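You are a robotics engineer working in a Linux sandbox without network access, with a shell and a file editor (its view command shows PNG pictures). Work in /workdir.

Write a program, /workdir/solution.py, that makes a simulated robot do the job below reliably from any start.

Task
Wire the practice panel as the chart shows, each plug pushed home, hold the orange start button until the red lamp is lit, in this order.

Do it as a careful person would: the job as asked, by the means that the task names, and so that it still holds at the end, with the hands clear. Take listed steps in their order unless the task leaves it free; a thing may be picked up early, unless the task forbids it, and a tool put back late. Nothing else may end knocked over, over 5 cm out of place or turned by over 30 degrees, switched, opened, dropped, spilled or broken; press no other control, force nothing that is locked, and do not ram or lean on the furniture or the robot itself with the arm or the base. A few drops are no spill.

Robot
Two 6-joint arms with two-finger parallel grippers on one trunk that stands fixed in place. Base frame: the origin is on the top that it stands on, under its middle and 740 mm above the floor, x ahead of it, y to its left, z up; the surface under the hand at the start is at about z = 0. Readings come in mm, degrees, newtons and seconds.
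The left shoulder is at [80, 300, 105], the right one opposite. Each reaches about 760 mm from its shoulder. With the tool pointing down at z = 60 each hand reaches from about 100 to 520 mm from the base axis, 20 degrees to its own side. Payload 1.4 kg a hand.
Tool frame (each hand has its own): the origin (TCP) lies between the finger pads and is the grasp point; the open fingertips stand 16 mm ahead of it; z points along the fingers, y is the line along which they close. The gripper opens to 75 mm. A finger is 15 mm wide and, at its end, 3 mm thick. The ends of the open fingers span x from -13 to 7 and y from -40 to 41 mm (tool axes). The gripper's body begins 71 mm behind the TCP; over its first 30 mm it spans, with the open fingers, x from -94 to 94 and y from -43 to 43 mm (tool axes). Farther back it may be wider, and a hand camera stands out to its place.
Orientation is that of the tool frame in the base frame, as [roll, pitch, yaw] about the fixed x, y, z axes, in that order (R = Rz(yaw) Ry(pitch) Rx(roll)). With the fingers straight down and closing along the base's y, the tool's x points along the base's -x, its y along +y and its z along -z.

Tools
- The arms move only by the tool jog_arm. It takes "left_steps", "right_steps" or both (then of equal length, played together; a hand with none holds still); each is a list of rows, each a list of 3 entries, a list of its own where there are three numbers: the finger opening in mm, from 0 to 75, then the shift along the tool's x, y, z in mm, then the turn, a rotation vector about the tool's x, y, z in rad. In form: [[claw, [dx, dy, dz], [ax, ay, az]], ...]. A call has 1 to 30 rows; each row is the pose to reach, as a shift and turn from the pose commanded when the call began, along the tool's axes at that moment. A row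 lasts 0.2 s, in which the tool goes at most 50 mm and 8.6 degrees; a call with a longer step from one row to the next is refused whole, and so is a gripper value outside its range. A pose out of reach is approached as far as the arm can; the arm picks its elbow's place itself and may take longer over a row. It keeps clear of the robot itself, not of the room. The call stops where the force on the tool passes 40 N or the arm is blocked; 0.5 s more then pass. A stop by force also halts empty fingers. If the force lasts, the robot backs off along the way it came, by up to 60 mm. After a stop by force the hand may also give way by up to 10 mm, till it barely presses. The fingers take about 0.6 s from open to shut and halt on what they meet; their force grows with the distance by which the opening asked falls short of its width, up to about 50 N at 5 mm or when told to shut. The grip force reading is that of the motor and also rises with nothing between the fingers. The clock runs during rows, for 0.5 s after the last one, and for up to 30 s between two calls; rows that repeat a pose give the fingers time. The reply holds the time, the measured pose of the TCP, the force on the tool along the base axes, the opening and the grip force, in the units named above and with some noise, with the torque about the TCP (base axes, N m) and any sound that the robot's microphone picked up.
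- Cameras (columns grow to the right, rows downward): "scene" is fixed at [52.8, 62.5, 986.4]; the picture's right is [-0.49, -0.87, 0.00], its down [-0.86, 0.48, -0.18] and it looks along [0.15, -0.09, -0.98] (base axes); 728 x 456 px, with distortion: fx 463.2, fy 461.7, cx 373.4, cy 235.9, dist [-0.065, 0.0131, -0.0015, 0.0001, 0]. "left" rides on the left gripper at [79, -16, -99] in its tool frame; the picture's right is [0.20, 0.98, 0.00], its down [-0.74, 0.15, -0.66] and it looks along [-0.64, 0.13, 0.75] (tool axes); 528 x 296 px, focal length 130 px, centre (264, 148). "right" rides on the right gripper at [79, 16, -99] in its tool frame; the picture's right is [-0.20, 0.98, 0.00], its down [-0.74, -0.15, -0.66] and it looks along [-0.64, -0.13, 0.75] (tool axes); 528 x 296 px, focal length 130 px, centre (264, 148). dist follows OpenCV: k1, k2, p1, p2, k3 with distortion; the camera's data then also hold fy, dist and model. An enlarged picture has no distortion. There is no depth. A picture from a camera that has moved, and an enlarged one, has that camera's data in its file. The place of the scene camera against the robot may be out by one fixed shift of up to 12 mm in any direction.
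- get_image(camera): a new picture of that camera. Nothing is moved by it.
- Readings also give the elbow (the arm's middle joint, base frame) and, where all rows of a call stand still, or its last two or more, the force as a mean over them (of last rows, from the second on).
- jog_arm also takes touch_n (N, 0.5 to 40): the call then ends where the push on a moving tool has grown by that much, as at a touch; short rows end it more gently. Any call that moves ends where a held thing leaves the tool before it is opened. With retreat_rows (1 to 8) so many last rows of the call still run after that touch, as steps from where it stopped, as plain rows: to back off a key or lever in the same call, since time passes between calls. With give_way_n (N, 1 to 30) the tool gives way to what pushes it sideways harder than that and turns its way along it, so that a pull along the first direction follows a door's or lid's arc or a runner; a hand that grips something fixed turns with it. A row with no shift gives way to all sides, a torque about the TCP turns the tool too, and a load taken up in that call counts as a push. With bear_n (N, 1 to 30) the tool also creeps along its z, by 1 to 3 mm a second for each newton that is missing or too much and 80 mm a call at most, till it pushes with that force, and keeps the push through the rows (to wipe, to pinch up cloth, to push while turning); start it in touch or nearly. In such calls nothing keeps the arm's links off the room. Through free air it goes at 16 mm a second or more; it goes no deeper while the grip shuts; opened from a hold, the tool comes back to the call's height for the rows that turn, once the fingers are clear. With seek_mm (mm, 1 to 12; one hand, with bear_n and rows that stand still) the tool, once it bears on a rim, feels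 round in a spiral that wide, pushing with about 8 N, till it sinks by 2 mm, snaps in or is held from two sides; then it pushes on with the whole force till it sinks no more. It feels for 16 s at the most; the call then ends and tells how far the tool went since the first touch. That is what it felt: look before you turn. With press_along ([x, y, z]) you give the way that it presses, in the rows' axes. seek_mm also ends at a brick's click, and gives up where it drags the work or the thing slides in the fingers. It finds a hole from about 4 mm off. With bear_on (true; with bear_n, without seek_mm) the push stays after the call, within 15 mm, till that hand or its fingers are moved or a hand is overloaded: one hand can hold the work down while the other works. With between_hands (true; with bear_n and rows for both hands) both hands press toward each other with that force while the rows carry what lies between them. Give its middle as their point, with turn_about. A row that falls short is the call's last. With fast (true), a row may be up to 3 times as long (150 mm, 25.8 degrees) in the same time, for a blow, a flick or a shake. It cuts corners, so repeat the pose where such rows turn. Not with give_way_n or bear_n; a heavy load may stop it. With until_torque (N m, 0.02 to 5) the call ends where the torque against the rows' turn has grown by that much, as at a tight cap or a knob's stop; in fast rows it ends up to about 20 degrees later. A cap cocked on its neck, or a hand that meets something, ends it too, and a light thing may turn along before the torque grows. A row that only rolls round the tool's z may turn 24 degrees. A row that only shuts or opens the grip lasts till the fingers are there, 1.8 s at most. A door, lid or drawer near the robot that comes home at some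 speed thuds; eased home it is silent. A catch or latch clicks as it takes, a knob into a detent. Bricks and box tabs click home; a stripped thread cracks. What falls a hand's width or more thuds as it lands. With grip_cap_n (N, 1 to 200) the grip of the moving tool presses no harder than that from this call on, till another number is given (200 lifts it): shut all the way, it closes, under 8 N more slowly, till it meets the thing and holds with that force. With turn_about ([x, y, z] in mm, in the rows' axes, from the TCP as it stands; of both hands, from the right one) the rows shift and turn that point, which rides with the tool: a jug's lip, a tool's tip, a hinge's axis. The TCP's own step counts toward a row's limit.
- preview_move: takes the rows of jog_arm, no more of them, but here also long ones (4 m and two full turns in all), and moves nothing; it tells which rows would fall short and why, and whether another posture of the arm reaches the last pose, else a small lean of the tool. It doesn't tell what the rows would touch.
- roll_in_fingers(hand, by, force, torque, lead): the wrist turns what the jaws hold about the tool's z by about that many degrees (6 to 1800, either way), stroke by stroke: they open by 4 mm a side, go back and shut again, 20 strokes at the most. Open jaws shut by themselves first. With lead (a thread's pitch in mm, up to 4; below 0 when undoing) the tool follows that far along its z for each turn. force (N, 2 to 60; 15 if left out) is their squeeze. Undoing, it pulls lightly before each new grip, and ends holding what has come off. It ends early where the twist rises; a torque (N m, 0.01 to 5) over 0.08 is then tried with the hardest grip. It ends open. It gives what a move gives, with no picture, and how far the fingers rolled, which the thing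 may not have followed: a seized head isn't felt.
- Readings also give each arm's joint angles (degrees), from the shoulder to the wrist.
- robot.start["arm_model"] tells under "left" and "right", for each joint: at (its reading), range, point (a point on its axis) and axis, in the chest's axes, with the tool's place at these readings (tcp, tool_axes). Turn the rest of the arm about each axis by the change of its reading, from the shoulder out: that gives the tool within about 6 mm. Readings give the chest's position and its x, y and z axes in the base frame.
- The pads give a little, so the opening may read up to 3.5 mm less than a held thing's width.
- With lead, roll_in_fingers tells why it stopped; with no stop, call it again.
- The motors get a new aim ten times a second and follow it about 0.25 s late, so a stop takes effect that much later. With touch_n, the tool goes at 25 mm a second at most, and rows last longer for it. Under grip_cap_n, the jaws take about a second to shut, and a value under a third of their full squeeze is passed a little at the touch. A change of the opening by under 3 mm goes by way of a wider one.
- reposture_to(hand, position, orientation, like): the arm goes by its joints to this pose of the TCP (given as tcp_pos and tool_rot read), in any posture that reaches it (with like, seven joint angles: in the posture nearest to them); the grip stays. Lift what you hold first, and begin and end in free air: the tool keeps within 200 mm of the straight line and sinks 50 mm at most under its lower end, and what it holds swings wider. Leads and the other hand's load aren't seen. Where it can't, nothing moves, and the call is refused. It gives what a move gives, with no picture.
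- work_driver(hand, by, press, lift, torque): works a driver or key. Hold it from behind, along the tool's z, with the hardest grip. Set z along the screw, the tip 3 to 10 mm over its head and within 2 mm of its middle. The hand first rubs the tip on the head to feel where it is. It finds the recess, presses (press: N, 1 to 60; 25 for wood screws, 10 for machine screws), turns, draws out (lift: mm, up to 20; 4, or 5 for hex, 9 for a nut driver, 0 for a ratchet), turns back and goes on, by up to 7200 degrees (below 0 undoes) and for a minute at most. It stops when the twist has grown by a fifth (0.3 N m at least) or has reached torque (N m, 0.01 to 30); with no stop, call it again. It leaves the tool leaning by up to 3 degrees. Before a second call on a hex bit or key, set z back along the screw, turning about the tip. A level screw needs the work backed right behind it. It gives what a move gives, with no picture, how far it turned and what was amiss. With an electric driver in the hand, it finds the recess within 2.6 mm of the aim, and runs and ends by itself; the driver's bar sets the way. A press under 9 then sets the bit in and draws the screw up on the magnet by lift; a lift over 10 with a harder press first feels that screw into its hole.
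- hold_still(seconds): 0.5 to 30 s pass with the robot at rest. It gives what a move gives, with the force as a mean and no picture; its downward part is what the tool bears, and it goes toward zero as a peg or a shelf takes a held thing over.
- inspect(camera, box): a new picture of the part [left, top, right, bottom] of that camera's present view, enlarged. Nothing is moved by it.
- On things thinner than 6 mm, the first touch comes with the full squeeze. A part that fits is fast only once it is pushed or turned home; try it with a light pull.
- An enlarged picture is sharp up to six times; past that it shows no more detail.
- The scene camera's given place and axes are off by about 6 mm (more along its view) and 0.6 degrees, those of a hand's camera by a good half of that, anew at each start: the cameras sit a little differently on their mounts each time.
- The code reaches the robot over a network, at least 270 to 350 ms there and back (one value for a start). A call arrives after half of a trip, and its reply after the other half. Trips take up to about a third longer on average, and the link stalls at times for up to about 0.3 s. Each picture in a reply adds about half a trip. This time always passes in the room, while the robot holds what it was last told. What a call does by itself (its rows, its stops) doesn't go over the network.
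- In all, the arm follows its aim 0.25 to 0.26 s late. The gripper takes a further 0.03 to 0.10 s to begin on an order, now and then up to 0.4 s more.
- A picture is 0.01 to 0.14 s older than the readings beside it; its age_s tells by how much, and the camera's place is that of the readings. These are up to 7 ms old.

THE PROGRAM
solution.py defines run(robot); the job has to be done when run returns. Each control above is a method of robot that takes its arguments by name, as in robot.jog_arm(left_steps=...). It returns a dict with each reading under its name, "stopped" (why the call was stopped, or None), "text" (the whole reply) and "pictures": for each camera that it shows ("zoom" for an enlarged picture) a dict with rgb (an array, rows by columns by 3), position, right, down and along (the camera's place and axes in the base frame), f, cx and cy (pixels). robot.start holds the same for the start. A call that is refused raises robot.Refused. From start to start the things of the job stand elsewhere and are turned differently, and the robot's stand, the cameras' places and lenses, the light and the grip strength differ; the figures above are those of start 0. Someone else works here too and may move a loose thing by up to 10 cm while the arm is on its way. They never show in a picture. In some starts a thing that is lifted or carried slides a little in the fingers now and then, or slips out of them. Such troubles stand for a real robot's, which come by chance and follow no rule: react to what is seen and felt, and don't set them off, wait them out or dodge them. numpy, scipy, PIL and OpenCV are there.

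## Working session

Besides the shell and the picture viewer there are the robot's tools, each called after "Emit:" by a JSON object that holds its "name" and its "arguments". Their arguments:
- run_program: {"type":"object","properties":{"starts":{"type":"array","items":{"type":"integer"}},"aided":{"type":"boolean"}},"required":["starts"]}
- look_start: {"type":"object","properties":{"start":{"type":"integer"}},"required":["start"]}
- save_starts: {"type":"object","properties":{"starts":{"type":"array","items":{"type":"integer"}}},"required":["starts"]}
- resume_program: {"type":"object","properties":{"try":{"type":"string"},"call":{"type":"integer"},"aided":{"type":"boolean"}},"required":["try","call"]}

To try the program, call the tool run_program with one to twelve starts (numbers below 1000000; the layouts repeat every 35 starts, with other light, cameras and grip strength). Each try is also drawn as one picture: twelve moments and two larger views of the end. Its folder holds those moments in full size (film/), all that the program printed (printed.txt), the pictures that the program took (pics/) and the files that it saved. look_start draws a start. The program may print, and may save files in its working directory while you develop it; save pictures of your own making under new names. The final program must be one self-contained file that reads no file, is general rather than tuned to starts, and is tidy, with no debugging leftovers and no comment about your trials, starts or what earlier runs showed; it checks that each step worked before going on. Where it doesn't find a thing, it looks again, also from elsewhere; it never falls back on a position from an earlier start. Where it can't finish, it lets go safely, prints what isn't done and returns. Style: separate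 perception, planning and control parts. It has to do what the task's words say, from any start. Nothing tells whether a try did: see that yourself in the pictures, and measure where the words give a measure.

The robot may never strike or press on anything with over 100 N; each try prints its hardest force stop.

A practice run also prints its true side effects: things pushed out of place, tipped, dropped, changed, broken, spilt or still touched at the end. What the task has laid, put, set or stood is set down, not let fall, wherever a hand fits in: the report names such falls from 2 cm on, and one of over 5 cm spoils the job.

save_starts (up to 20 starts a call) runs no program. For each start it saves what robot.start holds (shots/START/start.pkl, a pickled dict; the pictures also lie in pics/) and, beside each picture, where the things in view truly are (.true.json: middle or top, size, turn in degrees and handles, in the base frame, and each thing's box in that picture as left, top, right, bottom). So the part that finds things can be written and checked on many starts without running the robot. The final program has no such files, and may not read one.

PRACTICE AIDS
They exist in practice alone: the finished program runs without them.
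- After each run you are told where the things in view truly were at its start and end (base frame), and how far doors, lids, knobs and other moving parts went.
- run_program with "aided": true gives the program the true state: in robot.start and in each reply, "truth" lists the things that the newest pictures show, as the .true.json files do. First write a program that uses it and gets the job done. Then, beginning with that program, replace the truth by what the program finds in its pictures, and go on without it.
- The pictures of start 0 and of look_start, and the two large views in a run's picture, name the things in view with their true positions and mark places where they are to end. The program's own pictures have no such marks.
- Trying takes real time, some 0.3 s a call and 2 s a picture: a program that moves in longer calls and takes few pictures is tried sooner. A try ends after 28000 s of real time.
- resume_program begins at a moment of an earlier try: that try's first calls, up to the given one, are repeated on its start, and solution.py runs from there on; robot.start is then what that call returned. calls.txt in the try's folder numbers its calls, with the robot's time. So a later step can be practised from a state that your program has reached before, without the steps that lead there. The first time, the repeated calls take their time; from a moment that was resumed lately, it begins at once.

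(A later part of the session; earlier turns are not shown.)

```bash
cd /workdir && cat parts/f_planning.py parts/g_control.py
```

```text
# ======================================================================================================
# Planning
# ======================================================================================================

BEST_GRIP_ANGLE, GRIP_ANGLES = 32.0, (12.0, 45.0)
PICK_OPENING, RELEASE_OPENING, LOOK_OPENING, WIDE_OPEN = 27.0, 20.0, 27.0, 74.0
PIVOT_HEIGHT, PIVOT_SWING, WRIST_GIVE = 65.0, 54.0, 5.0
LEASH = LEAD_LENGTH - 45


def hand_balls(opening, camera_y):
    """Balls (x, y, z, radius) that cover a hand with some room for error, in the tool's frame."""
    finger = [(5, 14, 2), (-2, 14, 2), (3.5, 5, 3.5), (-9, 5, 3.5), (2, -8, 5.5), (-20, -7, 5.5), (0, -24, 8), (-18, -24, 8),
              (-35, -24, 8), (-2, -44, 11), (-28, -44, 11), (-53, -44, 11), (-82, -62, 14)]
    return np.array([(x, side * (opening / 2 + 0.8 * r), z, r) for x, z, r in finger for side in (-1, 1)]
                    + [(x, y, -77, 18) for x in (-6, -44, -82) for y in (-30, 0, 30)]
                    + [(-44, 0, z, 38) for z in (-110, -140, -170)]
                    + [(20, 0, -122, 16), (55, camera_y / 2, -118, 16), (88, camera_y, -109, 26)])


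def plug_balls(held):
    along = np.array([(16, 2.5), (8, 2.5), (-4, 6.5), (-17, 6.5), (-30, 6.5)])
    return np.c_[apply(held, along[:, :1] * UP), along[:, 1]]


def tilted(camera_side, tilt):
    """Tool rotations with the fingers down and the camera toward a level direction, sunk by a tilt."""
    angle = np.radians(tilt)[..., None]
    return frame(-np.cos(angle) * UP - np.sin(angle) * camera_side, np.cross(camera_side, UP), np.zeros(3))[..., :3, :3]


def shortfall(value, wanted):
    return np.maximum(1 - value / wanted, 0) ** 2


@dataclass
class Choice:
    """A planned tool pose, what it costs, and the direction that belongs to it."""
    cost: float
    tool: np.ndarray
    way: np.ndarray = None


@dataclass
class Room:
    """What the hands have to keep clear of."""
    pole: np.ndarray
    chart: np.ndarray = None
    seated: dict = field(default_factory=dict)

    def plug_distance(self, points):
        return reduce(np.minimum, [segment_distance(points, top_of(socket), top_of(socket) + 65 * UP) - PLUG_RADIUS
                                   for socket in self.seated], np.full(points.shape[:-1], 999.0))

    def sight_room(self, eyes, target):
        """How far the lines of sight to a target pass from the seated plugs."""
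        return self.plug_distance(target + np.linspace(0, 1, 25)[:, None] * (eyes - target)[:, None]).min(1)

    def solid_distance(self, points):
        """How far points are from the panel and the plugs in it."""
        return np.minimum(box_distance(points, *FIXED_BOXES[0]), self.plug_distance(points))

    def distance(self, points):
        x, _, z = np.moveaxis(points, -1, 0)
        from_pole = length(points[..., :2] - self.pole[:2])
        distances = [z, BACK_WALL - x, from_pole - 26, np.maximum(from_pole - 52, z - 40), self.plug_distance(points)]
        distances += [box_distance(points, *box) for box in FIXED_BOXES]
        if self.chart is None:
            distances.append(box_distance(points, *CHART_ZONE))
        else:
            local = apply(inv(self.chart), points)
            behind = box_distance(local, CHART_SIZE * [0, -0.5, 0], CHART_SIZE * [1, 0.5, 1])
            distances.append(np.maximum(local @ CHART_NORMAL, behind) - 10)
        return reduce(np.minimum, distances)


class Planner:
    """Chooses poses and routes for one arm while the other stands still."""

    def __init__(self, room, arm, other):
        self.room, self.arm, self.other = room, arm, other

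    def clearance(self, q, opening, held=None, anchor=None):
        """The least free room around the arm for a stack of joint angles; anchor is the lead's fixed end."""
        model, other = self.arm.model, self.other
        balls = hand_balls(opening, model.seat[1, 3])
        balls = balls if held is None else np.r_[balls, plug_balls(held)]
        tools, joints = model.tool(q), model.skeleton(q)
        hand = apply(tools, balls[:, :3])
        links = [joints[:, k] + share * (joints[:, k + 1] - joints[:, k]) for k in (0, 1) for share in (0.25, 0.5, 0.75, 1)]
        points, radii = np.concatenate([hand, np.stack(links, 1)], 1), np.r_[balls[:, 3], [45] * len(links)]
        chain = [other.model.foot, *other.model.skeleton(other.q), other.tool[:3, 3]]
        rods = [*zip(chain, chain[1:], (55, 50, 45, 45, 65)), (chain[-2], other.camera[:3, 3], 40)]
        distances = reduce(np.minimum, [segment_distance(points, a, b) - r for a, b, r in rods], self.room.distance(points))
        upper_arm = joints[:, :1] + np.linspace(0, 0.8, 6)[:, None] * (joints[:, 1:2] - joints[:, :1])
        own = np.minimum(length(hand[:, :, None] - upper_arm[:, None]).min(2) - 42,
                         segment_distance(hand, model.foot, model.foot + 90 * UP) - 50)
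        clear = np.minimum((distances - radii).min(1), (own - balls[:, 3]).min(1))
        return clear if anchor is None else np.minimum(clear, LEASH - length(tools[:, :3, 3] - anchor))

    def rate(self, stages, opening, least=0.0, wanted=12.0, held=None, anchor=None):
        """What it costs to go through each row of tool poses (stage, option, 4, 4); infinite where it cannot."""
        q, margin = self.arm.model.solve(np.asarray(stages))
        margin = margin.min(0)
        costs, able = np.full(len(margin), np.inf), np.flatnonzero(margin > 1.5)
        if len(able):
            clear = np.min([self.clearance(stage[able], opening, held, anchor) for stage in q], 0)
            twist = ((q[0, able, 4] - 90) / 60) ** 2 + (q[0, able, 5] / 150) ** 2
            costs[able] = np.where(clear < least, np.inf, twist + 4 * shortfall(margin[able], 10) + 4 * shortfall(clear, wanted))
        return costs

    @staticmethod
    def ranked(costs, tools, ways=None):
        return [Choice(costs[i], tools[i], None if ways is None else ways[i])
                for i in np.argsort(costs) if np.isfinite(costs[i])]

    def rests(self):
        """Folded poses off to the arm's own side, where it is out of the way and out of the picture."""
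        model = self.arm.model
        ahead, outward = bearing(model.base[:3, 0]), np.sign(model.kinematics.foot[1])
        swing, reach = grid(np.r_[-30:91:15.0], [230.0, 270.0])
        way = heading(ahead + outward * swing)
        tools = pose(tilted(-way, np.full(len(way), 35.0)), model.foot + reach[:, None] * way + 200 * UP)
        return self.ranked(self.rate([tools], LOOK_OPENING, 5, 60) + ((swing - 55) / 50) ** 2 + reach / 200, tools)

    def outlooks(self, target, stand_off, clearance, tilts=(10, 25, 40, 55)):
        """Poses from which the fingers point at a target, so that the camera has it in free view."""
        azimuth, tilt, roll, distance = grid(np.r_[0:360:20.0], np.array(tilts, float), [-30.0, 0, 30], stand_off)
        R = tilted(heading(azimuth), tilt) @ turn(UP, roll)
        tools = pose(R, target - distance[:, None] * R[:, :, 2])
        hidden = shortfall(self.room.sight_room(apply(tools, self.arm.model.seat[:3, 3]), target), 12)
        return self.ranked(self.rate([tools], LOOK_OPENING, clearance, clearance + 30) + (tilt / 90) ** 2 + 2 * hidden, tools)

    def unlike(self, choices, count):
        """The best choice and others that differ most from it and from each other in their joint angles."""
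        q = self.arm.model.solve(np.array([choice.tool for choice in choices]).reshape(-1, 4, 4))[0]
        costs, taken = np.array([choice.cost for choice in choices]), [0][:len(choices)]
        while 0 < len(taken) < min(count, len(choices)):
            taken.append(int((length(q[:, None] - q[taken]).min(1) - 12 * costs).argmax()))
        return [choices[i] for i in taken]

    def grasps(self, plug, others=()):
        """Ways to take a lying plug by its body, best first. Each way is the direction to come in from."""
        side, tip, lean, skew = grid([1.0, -1.0], np.r_[-24:25:8.0], np.r_[-24:25:12.0], [-18.0, 0, 18])
        axis = plug[:3, 2]
        R = tilted(side[:, None] * heading(bearing(axis) + skew), -tip) @ turn([1, 0, 0], lean)
        tools = placed(R, PINCH, apply(plug, [0, 0, -HOLD_BACK]))
        ways = unit(UP - 0.5 * R[:, :, 2])
        tips = apply(tools, [[1, y, FINGER_TIP] for y in (-PICK_OPENING / 2 - 1.5, PICK_OPENING / 2 + 1.5)])
        costs = self.rate([shifted(tools, rise * ways) for rise in (8, 45)], PICK_OPENING, 0, 5)
        for other in others:
            apart = segment_distance(tips, apply(other, [0, 0, -BOOT_END]), apply(other, PIN_TIP)).min(1)
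            costs += 12 * shortfall(apart - PLUG_RADIUS, 9)
        angle = np.degrees(np.arctan2(R[:, :, 0] @ axis, R[:, :, 2] @ axis))
        costs += np.abs(angle - BEST_GRIP_ANGLE) / 15 + 3 * (np.abs(angle - BEST_GRIP_ANGLE) > PIVOT_SWING + 6)
        return self.ranked(costs + (lean / 14) ** 2 + (skew / 13) ** 2, tools, ways)

    def pivots(self, held, near, far_end=None, anchor=None):
        """Poses in which the panel's wall has turned a held plug upright. Each way points out of that wall."""
        angle = grip_angle(held)
        turned = np.clip(BEST_GRIP_ANGLE - WRIST_GIVE * np.sign(angle - BEST_GRIP_ANGLE) - angle, -PIVOT_SWING, PIVOT_SWING)
        sites, ways = (a[:, None].repeat(6, 1).reshape(-1, 3) for a in square_outline(PIVOT_HEIGHT * UP, PANEL_HALF, 13))
        extra, askew = (np.tile(a, len(sites) // 6) for a in grid([0.0, 10.0], [-14.0, 0, 14]))
        R = tilted(np.sign(turned) * heading(bearing(ways) + askew), angle + turned - np.sign(turned) * extra)
        tools = placed(R, PINCH, sites + PLUG_RADIUS * ways)
        start = self.pivot_start(held, tools, ways)
        costs = self.rate([tools, start, shifted(start, 45 * UP)], 2 * PLUG_RADIUS, 0, 8, anchor=anchor)
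        costs += self.rate([start], 2 * PLUG_RADIUS, 0, 6, held) + 1.5 * (extra > 0) + (askew / 11) ** 2
        costs += 0 if far_end is None else np.maximum(length(sites - far_end) - 200, 0) / 25
        return self.ranked(costs + sum(length(sites - point) for point in near) / 150, tools, ways)

    @staticmethod
    def pivot_start(held, tool, way):
        """The pose from which the pin sets out toward the wall, low enough to ride up it."""
        tip = apply(tool @ held, PIN_TIP)
        beyond = ((apply(tool, PINCH) - tip) * way).sum(-1) - PLUG_RADIUS
        return shifted(tool, (beyond[..., None] + 12) * way - np.clip(tip[..., 2:] - 24, 0, 16) * UP)

    def insertions(self, held, socket, anchor=None):
        """Tool poses with the held plug home in a socket that the camera can see on the way."""
        tools = seated_plug(socket) @ pose(turn(UP, np.r_[0:360:10.0]), np.zeros(3)) @ inv(held)
        stages = [tools, shifted(tools, (PIN_LENGTH + 4) * UP), shifted(tools, 70 * UP)]
        costs = self.rate(stages, RELEASE_OPENING, 0, 14, anchor=anchor)
        free = self.room.sight_room(apply(stages[1], self.arm.model.seat[:3, 3]), top_of(socket))
        return self.ranked(costs + np.where(free < 4, np.inf, 4 * shortfall(free, 22)), tools)

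    def berths(self, held, near, others, anchor=None):
        """Poses that lay a held plug on the open table, as flat as the hand can. Each way is its pin's direction."""
        sites = np.concatenate([square_outline(np.zeros(3), PANEL_HALF + apart, 7)[0] for apart in (70, 120)])
        site, azimuth = grid(np.arange(len(sites)), np.r_[0:360:30.0])
        side = np.sign(grip_angle(held))
        R = tilted(heading(azimuth), np.full(len(site), np.clip(grip_angle(held) - 90 * side, -24, 24)))
        tools, balls = placed(R, PINCH, sites[site]), np.r_[plug_balls(held), hand_balls(0, 0)[:4]]
        tools = shifted(tools, -(apply(tools[0], balls[:, :3])[:, 2] - balls[:, 3]).min() * UP)
        costs = self.rate([shifted(tools, rise * UP) for rise in (8, 60)], RELEASE_OPENING, 0, 6, anchor=anchor)
        costs += sum(8 * shortfall(length(sites[site] - other[:3, 3]), 70) for other in others)
        return self.ranked(costs + length(sites[site] - near) / 80, tools, side * heading(azimuth))

    def presses(self, button, lamp):
        """Poses with the shut fingertips on a button and a lamp in the camera's view."""
        azimuth, tilt = grid(np.r_[0:360:15.0], [0.0, 10, 20, 30])
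        tools = placed(tilted(heading(azimuth), tilt), SHUT_TIPS, button)
        costs = self.rate([shifted(tools, rise * UP) for rise in (6, 35, 70)], 0, 0, 5)
        crowd = self.room.plug_distance(apply(tools, hand_balls(0, 0)[:, :3])).min(1)
        eyes = apply(tools, self.arm.model.seat[:3, 3])
        hidden = shortfall(self.room.sight_room(eyes, lamp), 20) + shortfall(angle_between(lamp - eyes, button - eyes), 12)
        return self.ranked(costs + ((tilt - 15) / 20) ** 2 + 4 * shortfall(crowd, 50) + 4 * hidden, tools)

    def route(self, goal, opening, held=None, anchor=None):
        """Joint angles to pass on the way to a goal, keeping clear of everything; None if there is no way."""
        model, start = self.arm.model, self.arm.q
        low, high = (model.kinematics.limits + [3, -3]).T
        ends = np.array([start, goal])
        lifted = [model.solve(shifted(model.tool(ends), rise * UP))[0] for rise in (30, 70, 130)]
        raised = [ends + [0, -back, fold, -fold / 2, 0, 0] for back, fold in ((10, 0), (20, 8), (35, 25), (45, 15))]
        nodes = np.r_[ends, np.clip(np.concatenate(lifted + raised), low, high)]
        pairs = np.array(np.triu_indices(len(nodes), 1))
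        shares = (1 - np.cos(np.linspace(0, np.pi, 17)))[:, None] / 2
        paths = nodes[pairs[0], None] + shares * (nodes[pairs[1]] - nodes[pairs[0]])[:, None]
        tools = model.tool(paths)
        steps = length(np.diff(tools[..., :3, 3], axis=1)) + 1.5 * length(np.diff(paths, axis=1))
        clear = self.clearance(paths.reshape(-1, 6), opening, held, anchor).reshape(len(paths), -1)
        height = tools[..., 2, 3]
        over_panel = np.maximum(1 - box_distance(tools[..., :2, 3], -PANEL_HALF, PANEL_HALF) / 60, 0).clip(0, 1)
        toll = 1 + 25 * shortfall(clear, 30) + 8 * shortfall(height, 110 + 90 * over_panel)
        costs = 30 + (steps * (toll[:, 1:] + toll[:, :-1]) / 2).sum(1)
        allowed = clear.min(1) > min(0, clear[0, 0], clear[0, -1]) - 2
        graph = np.zeros((len(nodes), len(nodes)))
        graph[tuple(pairs[:, allowed])] = costs[allowed]
        totals, before = dijkstra(graph, directed=False, indices=0, return_predecessors=True)
        if not np.isfinite(totals[1]):
            return None
        order = [1]
        while before[order[0]] != 0:
            order.insert(0, before[order[0]])
        return nodes[order]
# ======================================================================================================
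# Control
# ======================================================================================================


class Setback(Exception):
    """A step did not work."""


class Rig:
    """Passes calls on to the robot, and keeps its latest readings and the sounds it has heard."""

    def __init__(self, robot):
        self.robot, self.start, self.readings, self.sounds = robot, robot.start, dict(robot.start), []

    def call(self, control, **arguments):
        try:
            reply = getattr(self.robot, control)(**arguments)
        except self.robot.Refused as refusal:
            raise Setback(f'{control} was refused: {refusal}')
        self.readings.update(reply)
        self.sounds += [line for line in reply['text'].splitlines() if line.startswith('heard')]
        return reply

    def heard(self, sound, since):
        return any(sound in line for line in self.sounds[since:])

    def picture(self, camera, whole=None, points=None):
        """A new picture, enlarged to the given points as far as the whole view has them."""
        if points is None:
            return self.call('get_image', camera=camera)['pictures'][camera]
        pixels = np.clip(whole.project(points), 0, whole.size)
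        size = whole.size * np.clip((np.ptp(pixels, axis=0) / whole.size).max(), 1 / 6, 0.98)
        corner = np.clip((pixels.min(0) + pixels.max(0) - size) / 2, 0, whole.size - size)
        box = [int(round(value)) for value in (*corner, *(corner + size))]
        return self.call('inspect', camera=camera, box=box)['pictures']['zoom']


def eased(effort):
    """Rising shares of a move, a row each, that start and end gently and do at most one unit of effort."""
    for count in range(2, 999):
        speeds = np.minimum(1, np.minimum(np.arange(1, count + 1) / 2.5, np.arange(count, 0, -1) ** 1.5 / 6))
        if speeds.sum() >= effort:
            return np.cumsum(speeds) / speeds.sum()


class Arm:
    """One arm. It moves in joint space, with the motors' aim ahead of the joints by their friction.

    The friction is in degrees of such a lead, the stiffness in N mm to the degree."""

    FRICTION = np.array([0.2, 0.5, 0.42, 0.42, 0.35, 0.3])
    STIFFNESS = np.radians([80, 80, 80, 10, 10, 10]) * 1000
    ROW_MM, ROW_DEGREES, ROWS = 36.0, 7.0, 30

    def __init__(self, rig, name, robot_pose):
        self.rig, self.name = rig, name
        self.first_picture = rig.start['pictures'][name]
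        self.kinematics = Kinematics(rig.start['arm_model'][name], np.array(rig.start['chest position']))
        self.model = ArmModel(self.kinematics, robot_pose, inv(self.read_tool(rig.start)) @ camera_pose(self.first_picture))
        self.lead, self.opening = np.zeros(6), float(np.clip(self.gap, 0, 75))

    def read_tool(self, readings):
        angles, position = (readings[f'{self.name}_{key}'] for key in ('tool_rot', 'tcp_pos'))
        return pose(Rotation.from_euler('xyz', angles, degrees=True).as_matrix(), position)

    @property
    def q(self):
        return self.kinematics.solve(self.read_tool(self.rig.readings))[0]

    @property
    def unloaded(self):
        """The joint angles that the arm would go to if it pressed on nothing."""
        return self.q + self.lead - self.lead.clip(-self.FRICTION, self.FRICTION)

    @property
    def tool(self):
        return self.model.tool(self.q)

    @property
    def camera(self):
        return self.tool @ self.model.seat

    @property
    def gap(self):
        return self.rig.readings[f'{self.name}_finger_gap']

    def look(self, points=None):
        picture = self.rig.picture(self.name, View(self.first_picture, self.camera, (0, 0)), points)
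        return View(picture, self.camera, self.model.doubt)

    def look_at_hand(self, points):
        """A view of points of the tool's frame, posed in that frame."""
        return View(self.rig.picture(self.name, View(self.first_picture, self.model.seat, (0, 0)), points), self.model.seat, (0, 0))

    def jog(self, changes, **options):
        rows = [[self.opening, change[:3, 3].tolist(), np.radians(rotvec(change[:3, :3])).tolist()] for change in changes]
        return self.rig.call('jog_arm', **{f'{self.name}_steps': rows}, **options)

    def set_fingers(self, opening, **options):
        self.opening = float(opening)
        self.jog([IDENTITY] * 3, **options)

    def move(self, waypoints, pace=1.0, pressing=False, **options):
        """Go through joint angles. Tells whether a force stopped the arm."""
        corners = np.r_[[self.unloaded], np.clip(waypoints, *(self.kinematics.limits + [0.6, -0.6]).T)]
        path = np.concatenate([np.linspace(a, b, 2 + int(np.abs(b - a).max()))[1:] for a, b in zip(corners, corners[1:])])
        leads, turned_at = [self.lead.clip(-self.FRICTION, self.FRICTION)], corners[0]
        for q in path:
            going = np.abs(q - turned_at) > 0.04
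            leads.append(np.where(going, np.sign(q - turned_at), leads[-1] / self.FRICTION).clip(-1, 1) * self.FRICTION)
            turned_at = np.where(going, q, turned_at)
        aims = np.r_[corners[:1], path] + leads
        tools = self.kinematics.forward(aims)
        changes = change_between(tools[:-1], tools[1:])
        efforts = np.maximum(length(changes[:, :3]) / self.ROW_DEGREES, length(changes[:, 3:]) / self.ROW_MM) / pace
        done = np.r_[0, np.cumsum(efforts + 1e-9)]
        shares = np.r_[0, eased(done[-1]), 1]
        rows = self.kinematics.forward(np.stack([np.interp(shares * done[-1], done, aim) for aim in aims.T], 1))
        for first in range(1, len(rows), self.ROWS):
            if self.jog(inv(rows[first - 1]) @ rows[first:first + self.ROWS], **options)['stopped']:
                self.lead = np.zeros(6)
                return True
        self.lead = aims[-1] - self.q
        if not pressing:
            slid = np.abs(self.q - corners[0]) > 0.12
            self.lead = np.where(slid & (np.abs(leads[-1]) >= self.FRICTION), leads[-1], self.lead.clip(-self.FRICTION, self.FRICTION))
        return False

    def glide(self, goal, pace=0.4, **options):
        """Move the tool along a straight line. Tells whether a force stopped it."""
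        start = self.model.tool(self.unloaded)
        change = change_between(start, goal)
        shares = np.linspace(0, 1, 2 + int(length(change) / 8))[1:]
        q, margin = self.model.solve(np.array([nudged(start, share * change) for share in shares]))
        if margin[-1] < -2.5:
            raise Setback(f'the {self.name} arm cannot reach its goal')
        return self.move(q, pace, **options)

    def settle(self, goal, point, tolerance, tries=3):
        """Glide until a point of the tool is where the goal pose has it."""
        for _ in range(tries):
            if self.glide(goal):
                raise Setback(f'the {self.name} hand met something')
            if length(apply(self.tool, point) - apply(goal, point)) < tolerance:
                break

    def bear(self, goal, point, force, pace=0.12):
        """Go to a pose close by, with the aim so far beyond it that a point of the tool presses down with a force."""
        q = self.model.solve(goal)[0]
        sinks = apply(goal, point)[2] - apply(self.model.tool(q + np.eye(6)), point)[:, 2]
        return self.move([q + force * np.degrees(sinks) / self.STIFFNESS], pace, pressing=True)
```

```bash
cd /workdir && cat parts/h_skills.py
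```

```text
# ======================================================================================================
# Skills: what one arm does by sight
# ======================================================================================================


class Worker:
    """An arm with its planner and its camera.

    held is the pose of the plug in its fingers, and angle what the way it got there says about its grip angle.
    far_end is where the lead's other plug is, and anchor the same if that one is seated."""

    def __init__(self, room, arm, other):
        self.room, self.arm, self.planner = room, arm, Planner(room, arm, other)
        self.colour = self.held = self.angle = self.anchor = self.far_end = None
        self.seats = []

    def travel(self, goal, opening=None):
        """Go to a tool pose by a free route."""
        arm, loaded = self.arm, self.held is not None
        arm.opening, arm.model.fix = arm.opening if opening is None else opening, IDENTITY
        for _ in range(2):
            route = self.planner.route(arm.model.solve(goal)[0], max(arm.gap, arm.opening), self.held, self.anchor if loaded else None)
            if route is None:
                raise Setback(f'the {arm.name} arm has no free route')
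            if arm.move(route, 0.7 if loaded else 1.0):
                raise Setback(f'the {arm.name} arm met something on its way')
            if length(arm.tool[:3, 3] - goal[:3, 3]) < 15:
                return
        raise Setback(f'the {arm.name} arm fell short')

    def lift(self, height):
        """Raise the tool straight up, as far as the arm can."""
        for rise in (height, height / 2, height / 4):
            with suppress(Setback):
                return self.arm.glide(shifted(self.arm.tool, rise * UP))

    def rest(self, opening=LOOK_OPENING):
        for choice in self.planner.rests()[:4]:
            try:
                return self.travel(choice.tool, opening)
            except Setback:
                self.lift(30)
        raise Setback(f'the {self.arm.name} arm cannot draw back')

    # --- Seeing ---

    def sight_fingers(self):
        """Learn where the camera sits on the hand from the open fingers, until two pictures agree on it."""
        arm = self.arm
        if len(self.seats) < 2 or np.sort(length(np.array(self.seats) - arm.model.seat[:3, 3]))[1] > 0.7:
            seat = find_camera_seat(arm.look_at_hand(cube(FINGER_MARK * [1, 0, 0.7], [1, 60, 22])), arm.gap)
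            if seat is not None:
                self.seats.append(seat[:3, 3])
                arm.model.seat = pose(seat[:3, :3], np.median(self.seats, 0))

    def sight_panel(self, points):
        """Look, and learn from the panel where the hand truly is. Gives the view, or None without the panel."""
        view = self.arm.look(points)
        if not locate_on_panel(view):
            return None
        self.arm.model.learn(self.arm.q, view.pose)
        return view

    def calibrate(self):
        """Learn the camera's seat and the arm's errors from several views of the fingers and the panel."""
        self.sight_fingers()
        for choice in self.planner.unlike(self.planner.outlooks(PANEL_TOP * UP, [130.0, 190.0], 45), 9):
            with suppress(Setback):
                self.travel(choice.tool, WIDE_OPEN)
                self.sight_fingers()
                self.sight_panel(cube(PANEL_TOP * UP, [115, 180, 0]))
            if len(self.arm.model.sightings) >= 4:
                break

    def sight_lying(self, plug, radius):
        """The lying plug that is nearest to where one was, and the other plugs in view."""
        middle = apply(plug, PLUG_MIDDLE)
        for wider in (1, 1.6):
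            view = self.arm.look(disc(middle, wider * radius))
            ignored = unlikely_pixels(view, self.room)
            found = {colour: find_lying_plugs(view, colour, ignored) for colour in LEAD_COLOURS}
            if found[self.colour]:
                found[self.colour].sort(key=lambda sighting: length(sighting.middle - middle))
                return found[self.colour].pop(0).pose, [sighting.pose for sighting in sum(found.values(), [])]
        raise Setback(f'no {self.colour} plug lies under the {self.arm.name} hand')

    def sight_standing(self, socket):
        """How far a plug stands out of a socket, looked at from several sides; None if the socket is empty."""
        middle = top_of(socket) + 15 * UP
        for choice in self.planner.unlike(self.planner.outlooks(middle, [110.0, 150.0], 25, (25, 40)), 3):
            self.travel(choice.tool, WIDE_OPEN)
            view = self.sight_panel(cube(middle, [45, 45, 20]))
            rise = view and find_standing_plug(view, self.colour, socket)
            if rise is not None:
                return rise
        return None

    def check_grip(self):
        if not HELD_GAPS[0] < self.arm.gap < HELD_GAPS[1]:
            self.held = None
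            raise Setback(f'the {self.colour} plug is not in the fingers')

    def sight_held(self, view=None):
        """See how the plug lies in the fingers."""
        self.check_grip()
        view = view or self.arm.look_at_hand(cube(PINCH + [12, 0, 10], [36, 12, 30]))
        view.pose = self.arm.model.seat
        sighting = find_held_plug(view, self.colour, self.held, self.angle)
        if sighting:
            self.held = sighting.pose
            if abs(grip_angle(self.held) - self.angle) > 8:
                self.angle = grip_angle(self.held)
        return sighting

    def sight_socket(self, socket):
        """Where the held pin's tip is from the top of a socket, by one picture of both."""
        top, fingers = top_of(socket), apply(self.arm.tool, cube(PINCH, 10))
        view = self.sight_panel(np.r_[disc(top, 52), fingers])
        if view is None and not self.sight_panel(np.r_[disc(top, 130), fingers]):
            raise Setback(f'the {self.arm.name} camera does not make out the panel around socket {socket}')
        self.sight_held(view)
        return apply(self.arm.tool @ self.held, PIN_TIP) - top

    # --- Picking up and laying down ---

    def choose_grasp(self, plug, others):
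        choices = self.planner.grasps(plug, others)
        if not choices:
            raise Setback(f'the {self.arm.name} hand cannot take the {self.colour} plug where it lies')
        return min(choices[:40], key=lambda c: c.cost + length(change_between(self.arm.tool, c.tool)[:3]) / 30)

    def approach(self, plug, grasp):
        """Come close over a lying plug, following it by sight. Gives its pose and the grasp."""
        for _ in range(4):
            self.travel(shifted(grasp.tool, 70 * grasp.way), PICK_OPENING)
            before, (plug, others) = grasp, self.sight_lying(plug, 130)
            grasp = self.choose_grasp(plug, others)
            if length(change_between(before.tool, grasp.tool)) < 45:
                self.arm.settle(shifted(grasp.tool, 24 * grasp.way), PINCH, 3)
                before, (plug, others) = grasp, self.sight_lying(plug, 55)
                grasp = self.choose_grasp(plug, others)
                if length(change_between(before.tool, grasp.tool)) < 20:
                    return plug, grasp
        raise Setback(f'the {self.colour} plug does not lie still')

    def grip(self, angle):
        self.arm.set_fingers(0, grip_cap_n=200)
        self.held, self.angle = held_plug(angle), angle
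        self.check_grip()

    def let_go(self):
        self.arm.set_fingers(RELEASE_OPENING)
        self.held = None
        self.lift(60)

    def pick(self, plug, grasp):
        """Set the fingertips on the ground to both sides of a lying plug, grip it and lift it."""
        arm = self.arm
        plug, grasp = self.approach(plug, grasp)
        arm.settle(shifted(grasp.tool, 13 * grasp.way), PINCH, 1.5)
        arm.glide(shifted(grasp.tool, -2 * grasp.way), 0.15, pressing=True)
        arm.bear(shifted(grasp.tool, -2 * UP), SHUT_TIPS, 2.5)
        self.grip(grip_angle(inv(arm.tool) @ plug))
        arm.glide(shifted(arm.tool, 40 * grasp.way))
        self.sight_held()

    def lay_down(self, berth):
        self.travel(shifted(berth.tool, 50 * UP))
        self.arm.glide(shifted(berth.tool, -2 * UP), 0.2, pressing=True)
        self.let_go()

    # --- Turning the plug in the fingers ---

    def pivot(self, toward):
        """Turn the plug in a light grip by leading its pin against the panel's wall until it lies flat on it."""
        arm = self.arm
        choices = self.planner.pivots(self.held, [arm.tool[:3, 3], toward], self.far_end, self.anchor)
        if not choices:
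            raise Setback('there is no place to turn the plug')
        end, way = choices[0].tool, choices[0].way
        start = self.planner.pivot_start(self.held, end, way)
        self.travel(shifted(start, 45 * UP))
        self.check_grip()
        arm.settle(start, PINCH, 2)
        arm.set_fingers(0, grip_cap_n=2)
        try:
            beyond, apart = 8.0, np.inf
            for _ in range(5):
                arm.glide(shifted(end, -beyond * way), 0.1, pressing=True)
                before, apart = apart, (apply(arm.tool, PINCH) - apply(end, PINCH)) @ way
                if apart < -1 or before - apart < 0.6:
                    break
                beyond += min(2.5 + 1.2 * apart, 6)
            pressed = arm.tool
            arm.glide(shifted(pressed, -4 * way), pressing=True)
        finally:
            arm.set_fingers(0, grip_cap_n=200)
        self.angle = grip_angle(inv(pressed) @ frame(-UP, way, UP))
        self.held = held_plug(self.angle, grip_place(self.held)[0] - 1, 2.5)
        arm.glide(shifted(arm.tool, 12 * way))
        self.lift(50)
        self.sight_held()

    def straighten(self, toward):
        """Bring the plug nearly in line with the fingers."""
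        for _ in range(5):
            if GRIP_ANGLES[0] < self.angle < GRIP_ANGLES[1]:
                return
            self.pivot(toward)
        raise Setback(f'the {self.colour} plug does not turn in the fingers')

    # --- Plugging in ---

    def upright(self):
        """The tool's rotation in which the held plug points straight down."""
        return turn_onto((self.arm.tool @ self.held)[:3, 2], -UP) @ self.arm.tool[:3, :3]

    def line_up(self, socket, unseen):
        """Bring the pin's tip just over the socket's hole. The tip is taken to be off by unseen from where it seems."""
        arm = self.arm
        for step in range(7):
            off = self.sight_socket(socket) + unseen
            lean, tip = angle_between((arm.tool @ self.held)[:3, 2], -UP), apply(self.held, PIN_TIP)
            if off[2] < -2:
                self.lift(20)
            elif length(off[:2]) < 0.7 + 0.15 * step and off[2] < 6 and lean < 4:
                return
            else:
                height = 8 if off[2] > 14 else 3.5
                R = self.upright() if height > 5 or lean > 3 else arm.tool[:3, :3]
                arm.settle(placed(R, tip, top_of(socket) + height * UP - unseen), tip, 0.1 + 0.12 * height)

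    def push_home(self, socket):
        """Push a plug whose pin is in the socket until it snaps in. Tells whether it is home."""
        arm, rig, front = self.arm, self.arm.rig, self.held[:3, 3]
        home, since = placed(self.upright(), front, top_of(socket)), len(rig.sounds)
        for force in (12, 20, 27):
            if arm.bear(home, front, force) or rig.heard('snap', since):
                break
        arm.bear(home, front, 2, 0.3)
        return self.sight_socket(socket)[2] + PIN_LENGTH < (4 if rig.heard('snap', since) else 1)

    def plug_in(self, socket):
        """Lead the pin into the socket and push it home. Tells whether that worked.

        A pin that lands on the socket's ring shows how far it truly is from the camera. One that binds in the
        hole leans, so the grip angle is then tried to either side."""
        arm, unseen, other_angles = self.arm, np.zeros(3), self.angle + np.array([7, -7, 0, 0])
        for _ in range(4):
            self.line_up(socket, unseen)
            arm.bear(shifted(arm.tool, -11 * UP), apply(self.held, PIN_TIP), 3, 0.08)
            off = self.sight_socket(socket)
            if off[2] + unseen[2] < -2.2 and length(off[:2] + unseen[:2]) < 4.5:
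                if self.push_home(socket):
                    return True
                self.angle, other_angles = other_angles[0], other_angles[1:]
            else:
                ray = unit(top_of(socket) + off - arm.camera[:3, 3])
                unseen = ray * np.clip(-(off[2] + 0.3) / ray[2], -5, 5)
            self.lift(25)
        return False

    def insert(self, socket):
        """Put the held plug into a socket, from one side after another, and let go of it."""
        tried = []
        for _ in range(3):
            self.straighten(top_of(socket))
            choices = self.planner.insertions(self.held, socket, self.anchor)
            if not choices:
                raise Setback(f'the {self.arm.name} hand cannot reach socket {socket}')
            tried.append(min(choices, key=lambda c: c.cost + 5 * sum(length(change_between(c.tool, t)[:3]) < 45 for t in tried)).tool)
            try:
                self.travel(shifted(tried[-1], (PIN_LENGTH + 30) * UP))
                if self.plug_in(socket):
                    self.room.seated[socket] = self.colour
                    return self.let_go()
            except Setback:
                self.check_grip()
                self.lift(30)
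        raise Setback(f'the {self.colour} plug does not go into socket {socket}')

    def reseat(self, socket, rise):
        """Take hold of a plug that stands out of its socket, and push it home."""
        choices = self.planner.insertions(held_plug(BEST_GRIP_ANGLE), socket)
        if not choices:
            raise Setback(f'the {self.arm.name} hand cannot reach socket {socket}')
        self.travel(shifted(choices[0].tool, 70 * UP), PICK_OPENING)
        try:
            for height in (35, rise):
                self.sight_panel(disc(top_of(socket), 70))
                self.arm.settle(shifted(choices[0].tool, height * UP), PINCH, 1.2)
            self.grip(BEST_GRIP_ANGLE)
            self.sight_socket(socket)
            if not self.push_home(socket):
                raise Setback(f'the {self.colour} plug does not snap into socket {socket}')
            self.room.seated[socket] = self.colour
        finally:
            self.let_go()

    # --- Pressing the button ---

    def hold_start(self, press):
        """Hold START down until the RUN lamp is seen to light. Tells whether it did."""
        arm, around = self.arm, disc((top_of('START') + top_of('RUN')) / 2, 85)
        self.travel(shifted(press.tool, 70 * UP), 0)
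        for height in (20, 4):
            self.sight_panel(around)
            arm.settle(shifted(press.tool, height * UP), SHUT_TIPS, 1.5)
        try:
            view = self.sight_panel(around)
            if view is None:
                raise Setback(f'the {arm.name} camera does not make out the button')
            unlit = lamp_glow(view)
            for force in (5, 5, 9, 9, 14, 14):
                arm.bear(shifted(press.tool, -BUTTON_TRAVEL * UP), SHUT_TIPS, force)
                arm.rig.call('hold_still', seconds=2)
                if is_lit(lamp_glow(self.sight_panel(around) or arm.look(around)), unlit):
                    return True
            return False
        finally:
            self.lift(70)
```

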